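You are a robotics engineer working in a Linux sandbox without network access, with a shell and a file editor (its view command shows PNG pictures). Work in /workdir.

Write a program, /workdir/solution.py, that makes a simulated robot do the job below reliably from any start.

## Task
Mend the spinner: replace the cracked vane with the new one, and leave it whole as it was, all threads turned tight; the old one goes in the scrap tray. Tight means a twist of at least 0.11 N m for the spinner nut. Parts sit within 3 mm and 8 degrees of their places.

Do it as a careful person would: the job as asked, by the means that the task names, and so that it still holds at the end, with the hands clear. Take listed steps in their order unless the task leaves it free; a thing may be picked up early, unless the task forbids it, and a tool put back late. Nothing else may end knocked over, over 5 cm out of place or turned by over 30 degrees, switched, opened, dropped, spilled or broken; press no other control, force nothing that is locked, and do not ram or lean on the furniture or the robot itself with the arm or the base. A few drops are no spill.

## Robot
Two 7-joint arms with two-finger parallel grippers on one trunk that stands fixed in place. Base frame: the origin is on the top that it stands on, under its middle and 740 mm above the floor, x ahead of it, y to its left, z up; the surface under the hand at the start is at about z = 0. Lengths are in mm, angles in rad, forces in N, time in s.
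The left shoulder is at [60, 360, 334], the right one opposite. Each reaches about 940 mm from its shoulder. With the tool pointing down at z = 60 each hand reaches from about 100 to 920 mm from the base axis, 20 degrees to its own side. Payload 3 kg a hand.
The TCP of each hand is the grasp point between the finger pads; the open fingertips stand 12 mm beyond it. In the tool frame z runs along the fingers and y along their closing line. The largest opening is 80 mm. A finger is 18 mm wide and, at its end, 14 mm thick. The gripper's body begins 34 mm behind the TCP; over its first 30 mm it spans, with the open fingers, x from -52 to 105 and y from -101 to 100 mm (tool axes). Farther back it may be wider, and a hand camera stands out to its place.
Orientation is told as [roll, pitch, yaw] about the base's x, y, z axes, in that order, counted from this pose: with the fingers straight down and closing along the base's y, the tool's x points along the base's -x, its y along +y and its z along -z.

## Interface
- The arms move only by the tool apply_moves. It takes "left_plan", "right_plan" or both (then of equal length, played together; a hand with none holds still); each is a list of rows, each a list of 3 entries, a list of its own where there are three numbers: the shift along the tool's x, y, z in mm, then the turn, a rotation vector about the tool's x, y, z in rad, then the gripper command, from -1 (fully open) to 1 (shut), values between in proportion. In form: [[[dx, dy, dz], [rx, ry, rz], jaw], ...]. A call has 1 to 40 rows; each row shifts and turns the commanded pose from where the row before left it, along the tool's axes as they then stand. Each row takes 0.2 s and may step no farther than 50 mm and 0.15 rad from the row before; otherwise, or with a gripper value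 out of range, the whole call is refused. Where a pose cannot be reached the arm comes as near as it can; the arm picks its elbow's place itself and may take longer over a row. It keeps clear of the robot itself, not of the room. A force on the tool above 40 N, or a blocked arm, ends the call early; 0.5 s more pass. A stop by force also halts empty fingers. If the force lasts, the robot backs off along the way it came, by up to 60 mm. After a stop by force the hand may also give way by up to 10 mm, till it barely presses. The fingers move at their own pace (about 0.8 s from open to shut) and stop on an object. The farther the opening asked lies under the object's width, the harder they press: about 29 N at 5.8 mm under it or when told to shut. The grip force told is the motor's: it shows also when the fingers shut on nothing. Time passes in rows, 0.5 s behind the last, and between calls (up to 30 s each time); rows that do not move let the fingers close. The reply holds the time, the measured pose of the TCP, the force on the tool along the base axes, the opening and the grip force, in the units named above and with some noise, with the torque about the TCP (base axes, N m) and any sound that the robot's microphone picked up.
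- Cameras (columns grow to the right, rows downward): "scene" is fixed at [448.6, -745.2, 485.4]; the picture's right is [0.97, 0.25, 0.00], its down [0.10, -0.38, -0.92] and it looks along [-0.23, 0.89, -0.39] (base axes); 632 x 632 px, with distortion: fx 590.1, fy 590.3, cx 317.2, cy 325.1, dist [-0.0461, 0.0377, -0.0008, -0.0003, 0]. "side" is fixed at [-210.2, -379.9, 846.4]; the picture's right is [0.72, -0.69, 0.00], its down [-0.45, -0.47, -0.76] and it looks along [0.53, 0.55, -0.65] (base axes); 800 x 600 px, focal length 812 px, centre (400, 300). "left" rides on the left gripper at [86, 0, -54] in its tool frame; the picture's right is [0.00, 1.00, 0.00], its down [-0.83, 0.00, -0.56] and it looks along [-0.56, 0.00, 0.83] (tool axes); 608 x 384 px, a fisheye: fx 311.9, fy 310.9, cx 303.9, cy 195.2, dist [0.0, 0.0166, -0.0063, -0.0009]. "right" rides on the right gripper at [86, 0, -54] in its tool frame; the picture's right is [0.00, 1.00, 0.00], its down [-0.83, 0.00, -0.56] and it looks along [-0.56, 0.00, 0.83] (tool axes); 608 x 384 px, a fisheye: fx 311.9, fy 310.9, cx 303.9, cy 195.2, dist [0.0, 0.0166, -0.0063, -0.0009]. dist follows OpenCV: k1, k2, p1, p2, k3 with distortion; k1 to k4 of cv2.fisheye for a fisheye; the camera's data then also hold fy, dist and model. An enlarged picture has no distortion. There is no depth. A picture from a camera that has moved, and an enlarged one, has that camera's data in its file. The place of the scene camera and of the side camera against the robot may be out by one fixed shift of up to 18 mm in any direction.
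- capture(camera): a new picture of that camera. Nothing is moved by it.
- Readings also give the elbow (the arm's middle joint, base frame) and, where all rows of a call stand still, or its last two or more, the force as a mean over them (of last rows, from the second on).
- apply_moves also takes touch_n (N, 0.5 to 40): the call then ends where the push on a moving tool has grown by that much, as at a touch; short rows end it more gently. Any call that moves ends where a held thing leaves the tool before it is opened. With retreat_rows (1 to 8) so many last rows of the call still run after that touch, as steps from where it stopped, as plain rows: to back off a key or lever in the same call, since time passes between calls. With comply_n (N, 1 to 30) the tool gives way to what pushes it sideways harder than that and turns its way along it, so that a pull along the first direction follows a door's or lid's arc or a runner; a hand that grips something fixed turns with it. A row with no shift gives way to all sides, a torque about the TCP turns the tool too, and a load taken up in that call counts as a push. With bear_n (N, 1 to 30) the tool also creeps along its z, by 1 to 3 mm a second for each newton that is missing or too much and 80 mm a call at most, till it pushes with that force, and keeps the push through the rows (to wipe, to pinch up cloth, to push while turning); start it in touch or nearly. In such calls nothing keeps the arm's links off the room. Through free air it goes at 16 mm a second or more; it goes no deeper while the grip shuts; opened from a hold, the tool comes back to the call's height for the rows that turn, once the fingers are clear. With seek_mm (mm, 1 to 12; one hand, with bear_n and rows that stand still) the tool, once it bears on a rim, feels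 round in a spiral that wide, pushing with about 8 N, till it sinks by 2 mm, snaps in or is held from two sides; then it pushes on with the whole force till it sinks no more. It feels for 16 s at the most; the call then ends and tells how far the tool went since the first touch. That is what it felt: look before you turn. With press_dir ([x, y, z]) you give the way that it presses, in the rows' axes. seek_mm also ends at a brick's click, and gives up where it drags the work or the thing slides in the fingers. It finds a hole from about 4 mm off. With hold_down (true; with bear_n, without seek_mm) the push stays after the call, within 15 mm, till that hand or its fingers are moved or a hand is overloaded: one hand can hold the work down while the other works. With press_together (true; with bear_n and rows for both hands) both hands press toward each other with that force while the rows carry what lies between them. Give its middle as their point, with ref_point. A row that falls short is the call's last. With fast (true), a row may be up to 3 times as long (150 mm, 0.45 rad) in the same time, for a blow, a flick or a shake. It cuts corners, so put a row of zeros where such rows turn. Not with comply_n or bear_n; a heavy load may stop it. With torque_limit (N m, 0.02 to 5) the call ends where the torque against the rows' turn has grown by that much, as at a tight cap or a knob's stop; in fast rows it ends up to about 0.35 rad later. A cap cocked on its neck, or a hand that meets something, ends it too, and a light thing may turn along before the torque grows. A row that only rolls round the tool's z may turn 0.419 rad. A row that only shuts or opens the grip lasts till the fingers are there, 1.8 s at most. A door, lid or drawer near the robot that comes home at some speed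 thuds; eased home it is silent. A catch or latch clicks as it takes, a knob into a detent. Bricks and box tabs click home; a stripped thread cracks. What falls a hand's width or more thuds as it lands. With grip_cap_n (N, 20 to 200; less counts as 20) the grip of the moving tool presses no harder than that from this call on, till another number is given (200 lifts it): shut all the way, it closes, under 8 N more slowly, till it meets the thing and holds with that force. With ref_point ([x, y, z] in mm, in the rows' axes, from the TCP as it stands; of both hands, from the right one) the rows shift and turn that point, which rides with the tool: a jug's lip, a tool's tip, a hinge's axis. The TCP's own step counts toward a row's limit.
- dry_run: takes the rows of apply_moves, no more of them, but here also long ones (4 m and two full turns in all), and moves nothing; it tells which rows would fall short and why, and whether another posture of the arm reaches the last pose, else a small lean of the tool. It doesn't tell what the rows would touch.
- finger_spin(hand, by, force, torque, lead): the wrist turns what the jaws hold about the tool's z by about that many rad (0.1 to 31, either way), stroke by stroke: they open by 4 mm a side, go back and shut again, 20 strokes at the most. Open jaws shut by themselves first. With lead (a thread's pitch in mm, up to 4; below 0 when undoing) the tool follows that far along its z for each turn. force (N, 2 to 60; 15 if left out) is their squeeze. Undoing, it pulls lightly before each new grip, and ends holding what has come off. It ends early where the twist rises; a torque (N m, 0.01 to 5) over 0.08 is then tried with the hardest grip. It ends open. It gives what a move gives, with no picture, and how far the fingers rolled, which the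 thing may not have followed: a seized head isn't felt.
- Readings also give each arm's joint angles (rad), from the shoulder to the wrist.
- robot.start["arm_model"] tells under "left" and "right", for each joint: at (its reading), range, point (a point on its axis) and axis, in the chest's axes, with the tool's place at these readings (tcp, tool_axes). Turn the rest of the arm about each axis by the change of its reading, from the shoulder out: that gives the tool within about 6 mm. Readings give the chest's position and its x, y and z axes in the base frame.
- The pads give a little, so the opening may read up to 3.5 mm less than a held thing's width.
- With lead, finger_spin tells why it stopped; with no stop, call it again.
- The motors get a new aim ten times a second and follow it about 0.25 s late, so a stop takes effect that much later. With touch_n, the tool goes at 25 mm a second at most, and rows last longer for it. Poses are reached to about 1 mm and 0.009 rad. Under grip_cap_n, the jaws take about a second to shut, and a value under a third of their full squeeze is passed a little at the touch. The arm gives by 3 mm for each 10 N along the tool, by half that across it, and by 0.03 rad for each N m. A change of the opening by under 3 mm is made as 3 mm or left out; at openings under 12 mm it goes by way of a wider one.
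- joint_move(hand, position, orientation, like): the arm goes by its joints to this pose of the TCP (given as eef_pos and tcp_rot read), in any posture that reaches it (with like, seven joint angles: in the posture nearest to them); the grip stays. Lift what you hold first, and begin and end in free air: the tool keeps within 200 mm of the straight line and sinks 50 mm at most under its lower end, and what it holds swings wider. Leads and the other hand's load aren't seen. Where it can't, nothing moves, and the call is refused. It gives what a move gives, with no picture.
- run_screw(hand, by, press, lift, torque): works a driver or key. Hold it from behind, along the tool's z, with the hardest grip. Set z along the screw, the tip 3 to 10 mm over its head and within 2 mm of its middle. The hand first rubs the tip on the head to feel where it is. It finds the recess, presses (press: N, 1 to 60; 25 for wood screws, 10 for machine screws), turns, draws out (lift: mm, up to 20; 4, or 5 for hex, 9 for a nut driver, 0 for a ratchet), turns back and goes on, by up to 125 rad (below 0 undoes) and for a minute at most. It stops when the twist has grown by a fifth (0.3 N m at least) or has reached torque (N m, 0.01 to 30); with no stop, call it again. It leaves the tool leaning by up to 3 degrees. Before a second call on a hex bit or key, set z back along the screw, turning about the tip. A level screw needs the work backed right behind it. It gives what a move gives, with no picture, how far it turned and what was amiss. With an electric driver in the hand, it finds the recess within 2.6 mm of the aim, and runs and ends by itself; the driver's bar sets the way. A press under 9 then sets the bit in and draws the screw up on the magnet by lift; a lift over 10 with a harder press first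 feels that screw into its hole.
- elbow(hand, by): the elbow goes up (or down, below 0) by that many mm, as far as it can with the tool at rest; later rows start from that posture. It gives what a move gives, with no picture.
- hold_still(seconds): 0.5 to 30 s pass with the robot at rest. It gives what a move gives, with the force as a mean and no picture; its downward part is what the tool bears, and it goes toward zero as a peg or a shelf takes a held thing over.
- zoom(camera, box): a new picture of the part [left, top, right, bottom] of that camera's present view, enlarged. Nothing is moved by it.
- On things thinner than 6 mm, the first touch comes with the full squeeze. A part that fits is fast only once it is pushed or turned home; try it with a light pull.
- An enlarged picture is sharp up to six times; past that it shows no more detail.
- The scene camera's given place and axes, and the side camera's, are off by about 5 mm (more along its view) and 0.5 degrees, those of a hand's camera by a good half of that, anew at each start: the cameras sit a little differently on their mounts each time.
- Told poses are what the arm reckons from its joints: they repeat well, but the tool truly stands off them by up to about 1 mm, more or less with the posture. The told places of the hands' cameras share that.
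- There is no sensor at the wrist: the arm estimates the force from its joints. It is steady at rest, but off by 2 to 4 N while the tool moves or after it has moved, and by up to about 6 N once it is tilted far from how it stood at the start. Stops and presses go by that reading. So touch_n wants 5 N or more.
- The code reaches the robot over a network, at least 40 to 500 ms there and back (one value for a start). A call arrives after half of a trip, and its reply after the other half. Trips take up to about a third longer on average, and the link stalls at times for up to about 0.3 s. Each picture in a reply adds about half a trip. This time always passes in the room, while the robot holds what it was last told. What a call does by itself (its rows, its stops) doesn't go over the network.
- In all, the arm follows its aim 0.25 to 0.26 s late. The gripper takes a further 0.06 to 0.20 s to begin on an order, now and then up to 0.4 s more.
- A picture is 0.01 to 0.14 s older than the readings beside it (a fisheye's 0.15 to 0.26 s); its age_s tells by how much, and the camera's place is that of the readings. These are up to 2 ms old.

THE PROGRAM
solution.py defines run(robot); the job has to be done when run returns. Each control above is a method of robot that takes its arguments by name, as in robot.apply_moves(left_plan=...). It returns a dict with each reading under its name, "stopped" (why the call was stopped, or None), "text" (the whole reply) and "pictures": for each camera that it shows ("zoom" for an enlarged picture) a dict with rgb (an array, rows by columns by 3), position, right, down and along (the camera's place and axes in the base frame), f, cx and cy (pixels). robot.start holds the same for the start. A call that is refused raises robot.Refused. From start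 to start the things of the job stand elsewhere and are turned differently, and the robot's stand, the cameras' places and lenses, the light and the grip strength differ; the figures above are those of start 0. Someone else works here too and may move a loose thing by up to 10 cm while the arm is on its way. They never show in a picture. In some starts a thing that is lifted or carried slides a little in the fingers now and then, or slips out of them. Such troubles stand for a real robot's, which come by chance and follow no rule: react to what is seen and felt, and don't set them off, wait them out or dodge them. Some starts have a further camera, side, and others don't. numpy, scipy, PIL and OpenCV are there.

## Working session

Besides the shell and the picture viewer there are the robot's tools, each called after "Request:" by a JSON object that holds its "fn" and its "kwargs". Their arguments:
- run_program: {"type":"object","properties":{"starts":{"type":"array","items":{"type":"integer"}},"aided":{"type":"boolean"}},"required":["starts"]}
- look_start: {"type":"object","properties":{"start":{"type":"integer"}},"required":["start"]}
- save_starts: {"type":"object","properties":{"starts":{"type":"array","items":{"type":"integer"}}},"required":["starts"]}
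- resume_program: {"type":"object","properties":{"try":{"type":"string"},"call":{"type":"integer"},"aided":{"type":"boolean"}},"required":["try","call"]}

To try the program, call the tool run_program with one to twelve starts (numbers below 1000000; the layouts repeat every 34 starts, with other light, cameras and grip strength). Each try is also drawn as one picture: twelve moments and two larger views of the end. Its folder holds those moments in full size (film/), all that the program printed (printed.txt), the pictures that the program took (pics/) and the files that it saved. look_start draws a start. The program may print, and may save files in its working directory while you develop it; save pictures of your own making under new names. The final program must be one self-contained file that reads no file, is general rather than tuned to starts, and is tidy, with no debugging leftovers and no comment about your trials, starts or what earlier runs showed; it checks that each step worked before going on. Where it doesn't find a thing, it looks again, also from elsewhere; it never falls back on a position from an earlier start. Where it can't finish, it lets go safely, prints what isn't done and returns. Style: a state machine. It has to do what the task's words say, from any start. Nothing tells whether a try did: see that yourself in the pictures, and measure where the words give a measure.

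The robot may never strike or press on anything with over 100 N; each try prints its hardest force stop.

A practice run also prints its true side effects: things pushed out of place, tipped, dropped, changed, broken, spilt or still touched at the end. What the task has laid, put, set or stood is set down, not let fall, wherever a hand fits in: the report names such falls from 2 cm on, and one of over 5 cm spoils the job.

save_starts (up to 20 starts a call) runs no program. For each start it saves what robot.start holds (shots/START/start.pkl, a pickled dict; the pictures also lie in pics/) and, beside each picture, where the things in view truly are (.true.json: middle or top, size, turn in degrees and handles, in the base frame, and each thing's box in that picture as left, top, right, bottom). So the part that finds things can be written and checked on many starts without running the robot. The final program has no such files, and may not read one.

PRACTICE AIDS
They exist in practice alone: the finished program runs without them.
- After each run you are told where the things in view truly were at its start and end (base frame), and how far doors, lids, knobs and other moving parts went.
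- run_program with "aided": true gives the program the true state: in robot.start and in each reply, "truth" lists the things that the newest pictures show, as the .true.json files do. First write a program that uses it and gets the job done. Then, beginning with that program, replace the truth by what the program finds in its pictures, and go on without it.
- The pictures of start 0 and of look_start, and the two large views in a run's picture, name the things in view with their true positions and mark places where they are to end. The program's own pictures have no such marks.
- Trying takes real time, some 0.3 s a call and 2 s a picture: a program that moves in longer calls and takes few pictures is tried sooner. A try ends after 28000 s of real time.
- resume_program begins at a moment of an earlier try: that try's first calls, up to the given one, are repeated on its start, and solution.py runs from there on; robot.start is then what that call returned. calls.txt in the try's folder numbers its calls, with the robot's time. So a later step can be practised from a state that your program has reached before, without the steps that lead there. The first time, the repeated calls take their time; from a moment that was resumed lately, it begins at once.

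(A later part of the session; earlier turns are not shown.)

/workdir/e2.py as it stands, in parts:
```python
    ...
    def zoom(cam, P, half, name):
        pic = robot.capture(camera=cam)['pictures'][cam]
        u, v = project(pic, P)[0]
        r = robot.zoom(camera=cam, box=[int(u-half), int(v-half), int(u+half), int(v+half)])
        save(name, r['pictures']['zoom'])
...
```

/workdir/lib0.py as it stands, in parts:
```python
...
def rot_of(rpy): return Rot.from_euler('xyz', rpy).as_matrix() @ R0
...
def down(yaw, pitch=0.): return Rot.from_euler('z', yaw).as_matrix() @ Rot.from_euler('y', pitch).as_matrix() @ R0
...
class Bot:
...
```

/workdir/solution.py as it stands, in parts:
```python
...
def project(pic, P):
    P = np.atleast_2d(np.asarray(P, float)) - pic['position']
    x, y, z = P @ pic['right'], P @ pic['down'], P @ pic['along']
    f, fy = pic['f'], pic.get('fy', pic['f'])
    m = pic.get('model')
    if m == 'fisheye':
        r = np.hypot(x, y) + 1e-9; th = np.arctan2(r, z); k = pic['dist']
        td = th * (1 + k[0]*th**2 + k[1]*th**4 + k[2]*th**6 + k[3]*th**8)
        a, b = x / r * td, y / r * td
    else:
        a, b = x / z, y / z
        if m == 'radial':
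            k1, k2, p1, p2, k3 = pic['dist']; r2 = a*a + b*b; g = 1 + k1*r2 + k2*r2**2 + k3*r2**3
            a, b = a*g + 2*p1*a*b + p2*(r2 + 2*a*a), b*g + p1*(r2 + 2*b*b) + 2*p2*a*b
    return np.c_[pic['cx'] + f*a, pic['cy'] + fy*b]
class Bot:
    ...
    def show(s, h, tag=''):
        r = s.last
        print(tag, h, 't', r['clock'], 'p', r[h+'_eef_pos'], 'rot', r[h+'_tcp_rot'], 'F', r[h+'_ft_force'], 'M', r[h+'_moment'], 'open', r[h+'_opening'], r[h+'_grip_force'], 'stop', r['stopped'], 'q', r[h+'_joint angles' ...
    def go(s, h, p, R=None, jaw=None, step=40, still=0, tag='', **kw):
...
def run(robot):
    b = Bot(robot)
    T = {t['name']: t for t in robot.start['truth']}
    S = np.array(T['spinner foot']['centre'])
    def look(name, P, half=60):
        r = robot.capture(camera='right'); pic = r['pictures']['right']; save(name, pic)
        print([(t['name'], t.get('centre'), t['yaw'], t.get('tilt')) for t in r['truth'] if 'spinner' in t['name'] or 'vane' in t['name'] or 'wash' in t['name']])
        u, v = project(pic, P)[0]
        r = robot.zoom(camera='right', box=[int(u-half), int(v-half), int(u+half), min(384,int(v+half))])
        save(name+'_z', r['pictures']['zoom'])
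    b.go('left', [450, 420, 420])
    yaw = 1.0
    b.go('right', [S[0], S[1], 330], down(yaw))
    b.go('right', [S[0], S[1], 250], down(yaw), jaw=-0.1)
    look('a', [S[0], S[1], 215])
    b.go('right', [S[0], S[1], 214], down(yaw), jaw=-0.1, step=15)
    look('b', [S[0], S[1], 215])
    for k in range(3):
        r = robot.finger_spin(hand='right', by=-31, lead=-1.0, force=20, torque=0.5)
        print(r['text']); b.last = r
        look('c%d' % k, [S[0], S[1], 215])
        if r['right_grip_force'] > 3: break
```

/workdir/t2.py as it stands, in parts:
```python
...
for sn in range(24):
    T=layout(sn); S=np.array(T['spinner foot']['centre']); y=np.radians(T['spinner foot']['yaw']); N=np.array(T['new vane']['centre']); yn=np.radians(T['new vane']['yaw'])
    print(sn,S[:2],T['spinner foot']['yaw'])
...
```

```bash
cd /workdir; cat > a1.py <<'EOF'
import numpy as np, cv2, pickle
from scipy.spatial.transform import Rotation as Rot
DOWN = np.diag([-1., 1., -1.])
UP = np.array([0, 0, 1.])
def frame(angles): return Rot.from_euler('xyz', angles).as_matrix() @ DOWN
def wrap(a, period=2*np.pi): return (a + period/2) % period - period/2
def heading(a): return np.array([np.cos(a), np.sin(a), 0.])
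rad = np.radians
def project(pic, P):
    P = np.atleast_2d(np.asarray(P, float)) - pic['position']
    x, y, z = P @ pic['right'], P @ pic['down'], P @ pic['along']
    f, fy = pic['f'], pic.get('fy', pic['f'])
    r = np.hypot(x, y) + 1e-9; th = np.arctan2(r, z); k = pic['dist']
    td = th * (1 + k[0]*th**2 + k[1]*th**4 + k[2]*th**6 + k[3]*th**8)
    return np.c_[pic['cx'] + f*x/r*td, pic['cy'] + fy*y/r*td]

class Arm:
    def __init__(s, job, name):
        s.job, s.name = job, name
        s.shoulder = np.array([60, 360 if name == 'left' else -360, 334.])
        s.jaw = -1.
    def get(s, k): return s.job.last[s.name + '_' + k]
    @property
    def p(s): return np.array(s.get('eef_pos'), float)
    def bearing(s, p): return np.arctan2(p[1]-s.shoulder[1], p[0]-s.shoulder[0])
    @property
    def angles(s):
        a = np.array(s.get('tcp_rot'), float)
        g = s.bearing(s.p) + s.get('joint angles')[6] * (1 if s.name == 'left' else -1)
        a[2] = g + wrap(a[2] - g)
        return a
    def rows(s, way, step=40):
        p, a = s.p, s.angles; rows = []
        for q, b in way:
            q = np.asarray(q, float); b = a if b is None else np.asarray(b, float)
            n = int(max(1, np.ceil(np.linalg.norm(q-p)/step), np.ceil(np.linalg.norm(b-a)/0.13)))
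            R = frame(a)
            for i in range(1, n+1):
                R2 = frame(a + (b-a)*i/n)
                rows.append([(R.T @ (q-p)/n).tolist(), Rot.from_matrix(R.T @ R2).as_rotvec().tolist(), s.jaw]); R = R2
            p, a = q, b
        return rows
    def play(s, rows, tag='', **kw):
        for i in range(0, len(rows), 40):
            r = s.job.last = s.job.robot.apply_moves(**{s.name+'_plan': rows[i:i+40]}, **kw)
            if r['stopped']: break
        s.show(tag); return r['stopped']
    def show(s, tag):
        r = s.job.last
        extra = [l for l in r['text'].split('\n') if not l.startswith(('left', 'right', 'chest', 'clock'))]
        print(f"{r['clock']:6.1f} {s.name[0]} {tag:10s}", 'p', s.get('eef_pos'), 'a', s.get('tcp_rot'), 'F', s.get('ft_force'), 'o', s.get('opening'), s.get('grip_force'), 'q', np.round(s.get('joint angles'), 2).tolist(), extra or '')
    def go(s, p, a=None, step=40, tag='go', **kw): return s.play(s.rows([(p, a)], step), tag, **kw)
    def settle(s, p, a):
        for _ in range(2):
            if np.linalg.norm(s.p - p) < .35 and np.abs(s.angles - a).max() < .004: break
            s.go(p, a, tag='settle')
    def travel(s, p, a, z=290):
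        here = s.p; p = np.asarray(p, float)
        way = [([*here[:2], max(z, here[2])], None), ([*p[:2], max(z, p[2])], a), (p, a)]
        return s.play(s.rows(way), 'travel')
    def set_jaw(s, opening, **kw):
        s.jaw = float(np.clip(1 - opening/40, -1, 1))
        return s.play([[[0,0,0],[0,0,0],s.jaw]]*3, 'jaw', **kw)

PARTS = dict(nut=(26, 14, 0, 15, 'spinner nut'), washer=(27.5, 9, 20, 16, 'thrust washer'), green=(21, 40, 45, 40, 'green vane'),
             spacer=(17.5, 14, 45, 16.5, 'vane spacer'), cracked=(21, 40, 45, 40, 'cracked vane'), new=(21, 40, 45, 40, 'new vane'))
SEAT = dict(nut=201, washer=190, green=150, spacer=136, cracked=96, new=96)

class Job:
    def __init__(s, robot):
        s.robot, s.last = robot, robot.start
        s.L, s.R = Arm(s, 'left'), Arm(s, 'right')
        s.T = {}; s.n = 0; s.upd(robot.start)
    def upd(s, r):
        for t in r.get('truth', []):
            n = t['name']
            if n == 'vane spacer' and abs(t['centre'][2] - 89) < 1.5 and 'spinner foot' in s.T and np.hypot(*(np.array(t['centre'][:2]) - s.T['spinner foot']['centre'][:2])) < 3: n = 'low spacer'
            if 'centre' not in t: continue
            if n in s.T and (np.abs(np.array(t['centre']) - s.T[n]['centre']).max() > 1.5 or abs(t['yaw'] - s.T[n]['yaw']) > 1.5 or abs(t['tilt'] - s.T[n]['tilt']) > 1.5):
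                print('        moved', n, t['centre'], t['yaw'], t['tilt'])
            s.T[n] = t
    def snap(s, arm, tag, P=None, half=50):
        r = s.last = s.robot.capture(camera=arm.name); s.upd(r); pic = r['pictures'][arm.name]
        rec = dict(tag=tag, arm=arm.name, full=pic, truth=r['truth'], p=arm.p, a=arm.angles, opening=arm.get('opening'))
        if P is not None:
            u, v = project(pic, P)[0]
            u = np.clip(u, half, 608-half); v = np.clip(v, half, 384-half)
            rec['zoom'] = s.robot.zoom(camera=arm.name, box=[int(u-half), int(v-half), int(u+half), int(v+half)])['pictures']['zoom']
        pickle.dump(rec, open(f'd{s.n:02d}_{tag}.pkl', 'wb')); s.n += 1
    def where(s, part):
        t = s.T[PARTS[part][4]]; c = np.array(t['centre']); c[2] -= PARTS[part][1]/2
        return c, rad(t['yaw'])
    def axis(s): return np.array([*s.T['spinner foot']['centre'][:2], 0.])
    def tcp(s, part, c, az):
        w, h, tilt, gz, _ = PARTS[part]
        return c + gz*UP + heading(az) * (3 if tilt > 30 else 0), np.array([0, rad(tilt), az])
    def pick(s, arm, part, az, on_rod):
        w, h = PARTS[part][:2]
        arm.jaw = 1 - (w + 14)/40
        for _ in range(3):
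            c, yaw = s.where(part); p, a = s.tcp(part, c, az)
            hover = p + 35*UP
            if on_rod: hover[2] = 250
            arm.travel(hover, a) if np.linalg.norm((hover - arm.p)[:2]) > 20 else arm.go(hover, a)
            s.snap(arm, 'hover_' + part, c + h*UP, 45)
            if np.linalg.norm(s.where(part)[0] - c) < 3: break
        arm.settle(hover, a)
        arm.go(p, a, step=15, touch_n=10, tag='down')
        s.snap(arm, 'at_' + part, c + h*UP)
        arm.settle(p, a)
        arm.set_jaw(0)
        s.snap(arm, 'shut_' + part)
        if part == 'nut':
            for k in range(5):
                r = s.last = s.robot.finger_spin(hand='right', by=-31, lead=-1.0, force=20, torque=0.5); arm.show('spin')
                if 'come off' in r['text']: break
            arm.jaw = 1.
        top = 217 + 12 + PARTS[part][3] if on_rod else p[2] + 25
        arm.go([*arm.p[:2], top], step=15, touch_n=12, tag='lift')
        s.snap(arm, 'held_' + part, arm.p)
        c2, yaw2 = s.where(part)
        print('   held offset', (c2 - arm.p).round(1), 'tilt', s.T[PARTS[part][4]]['tilt'])
        return wrap(yaw2 - arm.angles[2])
    def put(s, arm, part, c, az):
        p, a = s.tcp(part, c, az)
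        arm.travel(p + 35*UP, a)
        s.snap(arm, 'carried_' + part, arm.p)
        off = s.where(part)[0] - arm.p
        print('   held offset', off.round(1), 'tilt', s.T[PARTS[part][4]]['tilt'])
        p = c - off
        arm.go(p, a, step=12, touch_n=10, tag='down')
        arm.set_jaw(PARTS[part][0] + 14)
        arm.go(p + 35*UP, a, step=20, tag='up')
        s.snap(arm, 'put_' + part, c + PARTS[part][1]*UP, 45)
    def fit(s, arm, part, az):
        for _ in range(3):
            S = s.axis()
            p, a = s.tcp(part, S + 232*UP, az)
            arm.travel(p + 25*heading(az), a)
            s.snap(arm, 'beside_' + part, S + 217*UP, 45)
            if np.linalg.norm(S - s.axis()) < 3: break
        s.snap(arm, 'carried_' + part, arm.p)
        off = s.where(part)[0] - arm.p
        print('   held offset', off.round(1), 'tilt', s.T[PARTS[part][4]]['tilt'])
        arm.go(S + 221*UP - off, a); arm.settle(S + 221*UP - off, a)
        if part == 'nut':
            arm.go(S + 212*UP - off, a, step=4, touch_n=6, tag='down')
            s.snap(arm, 'on_' + part, arm.p)
            for k in range(5):
                r = s.last = s.robot.finger_spin(hand='right', by=31, lead=1.0, force=20, torque=0.16); arm.show('spin')
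                s.snap(arm, 'spun', arm.p)
                if r['stopped'] or 'stopped' in r['text']: break
            arm.jaw = 0.
        else:
            arm.go(S + (SEAT[part])*UP - off, a, step=12, touch_n=10, tag='down')
            s.snap(arm, 'on_' + part)
            arm.set_jaw(PARTS[part][0] + 14)
        arm.go([*arm.p[:2], 250], step=30, tag='up')
        s.snap(arm, 'fitted_' + part, S + (SEAT[part] + PARTS[part][1])*UP, 45)

def run(robot):
    j = Job(robot); L, R = j.L, j.R
    restL = ([430, 420, 440], [0, rad(20), 0]); restR = ([380, -560, 380], [0, 0, -0.3])
    L.travel(*restL, z=380)
    R.travel([330, 40, 400], [0, rad(34), rad(20)], z=380)
    j.snap(R, 'survey', [300, 50, 0], 190)
    S = j.axis(); yv = rad(j.T['spinner foot']['yaw'])
    j.pick(R, 'nut', R.bearing(S), True)
    R.travel(*restR)
    S = j.axis(); yv = rad(j.T['spinner foot']['yaw'])
    N, yn = j.where('new'); bu = wrap(yn + np.pi/2, np.pi); u, v = heading(bu), heading(bu + np.pi/2)
    cands = L.bearing(S) + rad(np.arange(-40, 61, 5))
    az = min(cands, key=lambda z: abs(wrap(z - yv - np.pi/2, np.pi)) + 0.5*abs(z - L.bearing(S) - 0.3))
    delta = wrap(az - yv - np.pi/2, np.pi)
    print('az', np.degrees(az), 'delta', np.degrees(delta))
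    spots = dict(washer=N + 45*u + 75*v, spacer=N + 45*u - 40*v, green=N + 125*u + 30*v)
    azs = dict(washer=bu, spacer=bu + 0.3, green=bu + max(delta, 0))
    for part in ('washer', 'green', 'spacer'):
        j.pick(L, part, az, True)
        j.put(L, part, spots[part], azs[part])
    rel = j.pick(L, 'cracked', az, True)
    j.snap(L, 'tray')
    tr = np.array(j.T['scrap tray']['centre']); tr[2] = 4
    azt = L.bearing(tr) + rad(75); want = rad(j.T['scrap tray']['yaw']) - rel
    azt += np.clip(wrap(want - azt, np.pi), -.5, .5)
    j.put(L, 'cracked', tr, azt)
    rel = j.pick(L, 'new', bu + delta, False)
    j.fit(L, 'new', az + wrap(yv - rel - az, np.pi))
    for part in ('spacer', 'green', 'washer'):
        rel = j.pick(L, part, azs[part], False)
        j.fit(L, part, az + wrap(yv - rel - az, np.pi) if part == 'green' else az)
    L.travel(*restL)
    j.fit(R, 'nut', R.bearing(j.axis()))
    R.travel(*restR)
EOF
cp a1.py solution.py
```

```text
(no output)
```

Request:
{"fn": "run_program", "kwargs": {"starts": [0], "aided": true}}

```text
start 0: the program crashed; ended at 4 s after 3 calls; force stops 0; side effects: none; picture: runs/006_start0/film.png
truly, at the start (base frame, mm): spinner foot middle [260.0, 123.0, 108.0], turned -63.0 degrees; red vane middle [260.0, 123.0, 62.0], turned -63.0 degrees; vane spacer middle [260.0, 123.0, 89.0], turned -63.0 degrees; new vane middle [314.0, 359.0, 29.0], turned -87.0 degrees; vane spacer middle [260.0, 123.0, 143.0], turned -63.0 degrees; green vane middle [260.0, 123.0, 170.0], turned -63.0 degrees; thrust washer middle [260.0, 123.0, 194.0], turned -63.0 degrees; spinner nut middle [260.0, 123.0, 208.0], turned -63.0 degrees; cracked vane middle [260.0, 123.0, 116.0], turned -63.0 degrees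; scrap top [346.0, -153.0, 4.0], turned -104.0 degrees; spinner leaflet middle [571.0, 103.0, 133.0], turned -88.0 degrees; scrap tray middle [346.0, -153.0, 15.0], turned -104.0 degrees; vane board middle [313.0, 359.0, 12.0], turned -88.0 degrees
truly, at the end (base frame, mm): spinner foot middle [260.0, 123.0, 108.0], turned -63.0 degrees; red vane middle [260.0, 123.0, 62.0], turned -63.0 degrees; vane spacer middle [260.0, 123.0, 89.0], turned -63.0 degrees; new vane middle [314.0, 359.0, 29.0], turned -87.0 degrees; vane spacer middle [260.0, 123.0, 143.0], turned -63.0 degrees; green vane middle [260.0, 123.0, 170.0], turned -63.0 degrees; thrust washer middle [260.0, 123.0, 194.0], turned -63.0 degrees; spinner nut middle [260.0, 123.0, 208.0], turned -63.0 degrees; cracked vane middle [260.0, 123.0, 116.0], turned -63.0 degrees; scrap top [346.0, -153.0, 4.0], turned -104.0 degrees; spinner leaflet middle [571.0, 103.0, 133.0], turned -88.0 degrees; scrap tray middle [346.0, -153.0, 15.0], turned -104.0 degrees
   1.6 l travel     p [430.2, 420.1, 439.7] a [0.0, 0.345, 0.0] F [1.8, 0.0, -0.1] o 80.2 0.0 q [0.0, -0.35, -0.11, 2.12, -0.07, 1.72, -0.1] 
   3.7 r travel     p [329.7, 40.3, 400.2] a [0.003, 0.591, 0.352] F [1.1, 0.8, 0.2] o 80.2 0.1 q [0.64, 0.09, 0.22, 1.76, 0.27, 1.81, 0.51] 
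Traceback (most recent call last):
  File "solution.py", line 166, in run
    j.snap(R, 'survey', [300, 50, 0], 190)
    ~~~~~~^^^^^^^^^^^^^^^^^^^^^^^^^^^^^^^^
  File "solution.py", line 84, in snap
    rec = dict(tag=tag, arm=arm.name, full=pic, truth=r['truth'], p=arm.p, a=arm.angles, opening=arm.get('opening'))
                                                                    ^^^^^
  File "solution.py", line 24, in p
    def p(s): return np.array(s.get('eef_pos'), float)
                              ~~~~~^^^^^^^^^^^
  File "solution.py", line 22, in get
    def get(s, k): return s.job.last[s.name + '_' + k]
                          ~~~~~~~~~~^^^^^^^^^^^^^^^^^^
KeyError: 'right_eef_pos'
```

```bash
cd /workdir; sed -i "s/r = s.last = s.robot.capture/r = s.robot.capture/" a1.py; cp a1.py solution.py
```

```text
(no output)
```

Request:
{"fn": "run_program", "kwargs": {"starts": [0], "aided": true}}

```text
start 0: the program crashed; ended at 309 s after 33 calls; force stops 0; side effects: sp nut is still touched; picture: runs/007_start0/film.png
truly, at the start (base frame, mm): spinner foot middle [260.0, 123.0, 108.0], turned -63.0 degrees; red vane middle [260.0, 123.0, 62.0], turned -63.0 degrees; vane spacer middle [260.0, 123.0, 89.0], turned -63.0 degrees; new vane middle [314.0, 359.0, 29.0], turned -87.0 degrees; vane spacer middle [260.0, 123.0, 143.0], turned -63.0 degrees; green vane middle [260.0, 123.0, 170.0], turned -63.0 degrees; thrust washer middle [260.0, 123.0, 194.0], turned -63.0 degrees; spinner nut middle [260.0, 123.0, 208.0], turned -63.0 degrees; cracked vane middle [260.0, 123.0, 116.0], turned -63.0 degrees; scrap top [346.0, -153.0, 4.0], turned -104.0 degrees; spinner leaflet middle [571.0, 103.0, 133.0], turned -88.0 degrees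; scrap tray middle [346.0, -153.0, 15.0], turned -104.0 degrees; vane board middle [313.0, 359.0, 12.0], turned -88.0 degrees
truly, at the end (base frame, mm): spinner foot middle [256.0, 114.0, 108.0], turned -13.0 degrees; red vane middle [255.0, 114.0, 62.0], turned -14.0 degrees; vane spacer middle [255.0, 114.0, 89.0], turned -14.0 degrees; new vane middle [314.0, 359.0, 29.0], turned -87.0 degrees; vane spacer middle [255.0, 114.0, 143.0], turned -14.0 degrees; green vane middle [255.0, 114.0, 170.0], turned -14.0 degrees; thrust washer middle [255.0, 114.0, 194.0], turned -14.0 degrees; spinner nut middle [378.0, -559.0, 368.0], turned -88.0 degrees; cracked vane middle [255.0, 114.0, 116.0], turned -14.0 degrees; scrap top [346.0, -153.0, 4.0], turned -104.0 degrees; vane board middle [313.0, 359.0, 12.0], turned -88.0 degrees; spinner leaflet middle [571.0, 103.0, 133.0], turned -88.0 degrees; scrap tray middle [346.0, -153.0, 15.0], turned -104.0 degrees; red t-shirt middle [390.0, -611.0, 2.0], its own corners (two of the hem, then the upper outer ends) [[208.0, -871.0, 2.0], [572.0, -871.0, 3.0], [664.0, -484.0, 3.0], [116.0, -484.0, 3.0]], the middle of its top edge [390.0, -387.0, 2.0], 100% lying open
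kes: 4', 'stopped: it has come off its thread and is still held']
 290.8 r lift       p [255.2, 110.3, 244.9] a [-0.016, -0.009, -1.763] F [1.4, -1.8, -1.1] o 24.3 28.3 q [0.45, 0.01, 0.73, 2.3, 0.01, 0.85, -3.36] 
        moved spinner foot [256.0, 114.0, 108.0] -13.0 0
        moved red vane [255.0, 114.0, 62.0] -14.0 0
        moved low spacer [255.0, 114.0, 89.0] -14.0 0
        moved vane spacer [255.0, 114.0, 143.0] -14.0 0
        moved green vane [255.0, 114.0, 170.0] -14.0 0
        moved thrust washer [255.0, 114.0, 194.0] -14.0 0
        moved spinner nut [255.0, 114.0, 233.0] -172.0 2
        moved cracked vane [255.0, 114.0, 116.0] -14.0 0
   held offset [ -0.2   3.7 -18.9] tilt 2
 300.4 r travel     p [380.6, -559.5, 379.5] a [0.002, -0.002, -0.3] F [1.2, 1.3, 0.2] o 24.3 28.4 q [-1.13, -0.64, 0.48, 2.48, 0.3, 1.25, -0.52] 
az -91.45398659035338 delta 11.54601340964662
 304.4 l travel     p [254.4, 112.9, 250.1] a [0.002, 0.354, -1.597] F [1.7, 0.9, 2.3] o 42.2 0.0 q [0.64, -0.47, 0.37, 2.71, -0.05, 1.16, -0.62] 
        moved spinner nut [378.0, -559.0, 368.0] -88.0 2
 305.3 l settle     p [255.2, 114.9, 250.1] a [-0.005, 0.34, -1.599] F [1.6, 0.0, 1.3] o 42.2 0.0 q [0.64, -0.48, 0.36, 2.72, -0.04, 1.15, -0.63] 
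 306.1 l settle     p [255.9, 113.6, 250.2] a [0.002, 0.352, -1.595] F [1.8, 1.5, 0.9] o 42.2 0.0 q [0.64, -0.47, 0.37, 2.71, -0.05, 1.15, -0.62] 
 308.4 l down       p [254.8, 114.2, 205.6] a [0.002, 0.352, -1.595] F [2.3, 0.4, 0.8] o 42.2 0.0 q [0.62, -0.37, 0.39, 2.76, -0.08, 1.01, -0.58] 
Traceback (most recent call last):
  File "solution.py", line 179, in run
    j.pick(L, part, az, True)
    ~~~~~~^^^^^^^^^^^^^^^^^^^
  File "solution.py", line 109, in pick
    s.snap(arm, 'at_' + part, c + h*UP)
    ~~~~~~^^^^^^^^^^^^^^^^^^^^^^^^^^^^^
  File "solution.py", line 83, in snap
    r = s.robot.capture(camera=arm.name); s.upd(r); pic = r['pictures'][arm.name]
                                          ~~~~~^^^
  File "solution.py", line 79, in upd
    if n in s.T and (np.abs(np.array(t['centre']) - s.T[n]['centre']).max() > 1.5 or abs(t['yaw'] - s.T[n]['yaw']) > 1.5 or abs(t['tilt'] - s.T[n]['tilt']) > 1.5):
                                                                                         ~^^^^^^^
KeyError: 'yaw'
```

```bash
cd /workdir; cat runs/007_start0/printed.txt | grep -v settle | cut -c1-260 | sed 's/, /,/g'
```

```text
   1.6 l travel     p [430.2,420.1,439.7] a [0.0,0.345,0.0] F [1.8,0.0,-0.1] o 80.2 0.0 q [0.0,-0.35,-0.11,2.12,-0.07,1.72,-0.1] 
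   3.7 r travel     p [329.7,40.3,400.2] a [0.003,0.591,0.352] F [1.1,0.8,0.2] o 80.2 0.1 q [0.64,0.09,0.22,1.76,0.27,1.81,0.51] 
   6.9 r travel     p [259.5,122.8,250.2] a [0.002,0.004,1.178] F [0.1,-0.5,1.4] o 39.9 0.1 q [0.79,0.03,0.39,2.26,-0.01,0.86,0.01] 
  10.8 r down       p [260.2,123.2,215.5] a [0.005,0.0,1.182] F [1.7,0.4,-1.0] o 39.9 0.0 q [0.79,0.09,0.39,2.29,-0.04,0.77,0.02] 
  14.0 r jaw        p [260.7,122.8,215.6] a [0.002,0.007,1.173] F [3.2,-2.0,0.8] o 25.1 28.5 q [0.79,0.09,0.39,2.28,-0.05,0.78,0.04] 
  79.5 r spin       p [260.3,121.7,217.5] a [-0.003,0.012,-1.798] F [1.9,-0.1,0.2] o 39.5 0.1 q [0.45,0.1,0.73,2.3,-0.09,0.76,-3.25] ['fingers rolled: -15.882','strokes: 6']
 153.2 r spin       p [260.5,122.2,219.6] a [-0.019,0.018,-1.801] F [2.1,-1.8,-0.6] o 38.4 0.0 q [0.4,0.1,0.77,2.3,-0.07,0.76,-3.26] ['fingers rolled: -15.708','strokes: 6']
 222.4 r spin       p [260.4,122.0,221.1] a [-0.002,-0.025,2.557] F [2.1,-0.3,-1.1] o 38.0 0.0 q [0.51,0.09,0.66,2.29,-0.04,0.77,-1.35] ['fingers rolled: -10.647','strokes: 6']
 253.7 r spin       p [259.7,121.2,221.6] a [-0.002,-0.024,2.59] F [0.8,0.1,0.4] o 39.1 0.1 q [0.51,0.09,0.67,2.3,-0.04,0.78,-1.39] ['fingers rolled: -2.478','strokes: 4','stopped: it turns too hard,or the strokes slip,at about 0.40 N m']
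 289.7 r spin       p [255.3,110.3,230.6] a [-0.016,-0.009,-1.763] F [1.0,1.0,-1.4] o 24.3 18.4 q [0.45,0.04,0.73,2.32,-0.02,0.81,-3.34] ['fingers rolled: -8.203','strokes: 4','stopped: it has come off its thread and is still held']
 290.8 r lift       p [255.2,110.3,244.9] a [-0.016,-0.009,-1.763] F [1.4,-1.8,-1.1] o 24.3 28.3 q [0.45,0.01,0.73,2.3,0.01,0.85,-3.36] 
        moved spinner foot [256.0,114.0,108.0] -13.0 0
        moved red vane [255.0,114.0,62.0] -14.0 0
        moved low spacer [255.0,114.0,89.0] -14.0 0
        moved vane spacer [255.0,114.0,143.0] -14.0 0
        moved green vane [255.0,114.0,170.0] -14.0 0
        moved thrust washer [255.0,114.0,194.0] -14.0 0
        moved spinner nut [255.0,114.0,233.0] -172.0 2
        moved cracked vane [255.0,114.0,116.0] -14.0 0
   held offset [ -0.2   3.7 -18.9] tilt 2
 300.4 r travel     p [380.6,-559.5,379.5] a [0.002,-0.002,-0.3] F [1.2,1.3,0.2] o 24.3 28.4 q [-1.13,-0.64,0.48,2.48,0.3,1.25,-0.52] 
az -91.45398659035338 delta 11.54601340964662
 304.4 l travel     p [254.4,112.9,250.1] a [0.002,0.354,-1.597] F [1.7,0.9,2.3] o 42.2 0.0 q [0.64,-0.47,0.37,2.71,-0.05,1.16,-0.62] 
        moved spinner nut [378.0,-559.0,368.0] -88.0 2
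 308.4 l down       p [254.8,114.2,205.6] a [0.002,0.352,-1.595] F [2.3,0.4,0.8] o 42.2 0.0 q [0.62,-0.37,0.39,2.76,-0.08,1.01,-0.58] 
Traceback (most recent call last):
  File "solution.py",line 179,in run
    j.pick(L,part,az,True)
    ~~~~~~^^^^^^^^^^^^^^^^^^^
  File "solution.py",line 109,in pick
    s.snap(arm,'at_' + part,c + h*UP)
    ~~~~~~^^^^^^^^^^^^^^^^^^^^^^^^^^^^^
  File "solution.py",line 83,in snap
    r = s.robot.capture(camera=arm.name); s.upd(r); pic = r['pictures'][arm.name]
                                          ~~~~~^^^
  File "solution.py",line 79,in upd
    if n in s.T and (np.abs(np.array(t['centre']) - s.T[n]['centre']).max() > 1.5 or abs(t['yaw'] - s.T[n]['yaw']) > 1.5 or abs(t['tilt'] - s.T[n]['tilt']) > 1.5):
                                                                                         ~^^^^^^^
KeyError: 'yaw'
```

```bash
cd /workdir; cat > e4.py <<'EOF'
import time
def run(robot):
    b = Bot(robot)
    t0=time.time(); print('wall', time.strftime('%X'))
    def go(p, R, tag, **kw):
        rows = b.rows('right', p, R, None, kw.pop('step',40), astep=kw.pop('astep',.14), still=kw.pop('still',0))
        b.last = r = robot.apply_moves(right_plan=rows, **kw)
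        e = np.array(r['right_eef_pos']) - p; a = Rot.from_matrix(rot_of(r['right_tcp_rot']) @ R.T).as_rotvec()
        print(f"{r['clock']:5.1f} {tag:8s} err", e.round(1), (a*1000).round(0), r['right_ft_force'], r['right_moment'], np.round(r['right_joint angles'],3), r['stopped'])
    b.go('left', [450, 420, 420])
    P = np.array([260, 100, 300.]); R = down(1.1)
    go(P, R, 'arrive')
    go(P, R, 'still')
    go(P, R, 'still', still=4)
    for d in ([.3,0,0],[.3,0,0],[.3,0,0],[-.3,0,0],[-.3,0,0],[-.3,0,0],[0,.5,0],[0,.5,0],[0,-.5,0],[0,-.5,0],[0,0,-10],[0,0,10],[5,0,0],[-5,0,0]):
        P = P + d; go(P, R, str(d))
    yaw = 1.1
    for k in range(2):
        for d in (-1.7, 2.6, 2.6, -2.6, -.9):
            yaw += d; go(P, down(yaw), f'roll{d}', astep=.41)
    print('wall', time.strftime('%X'), time.time()-t0)
EOF
cat lib0.py e4.py > solution.py
```

```text
(no output)
```

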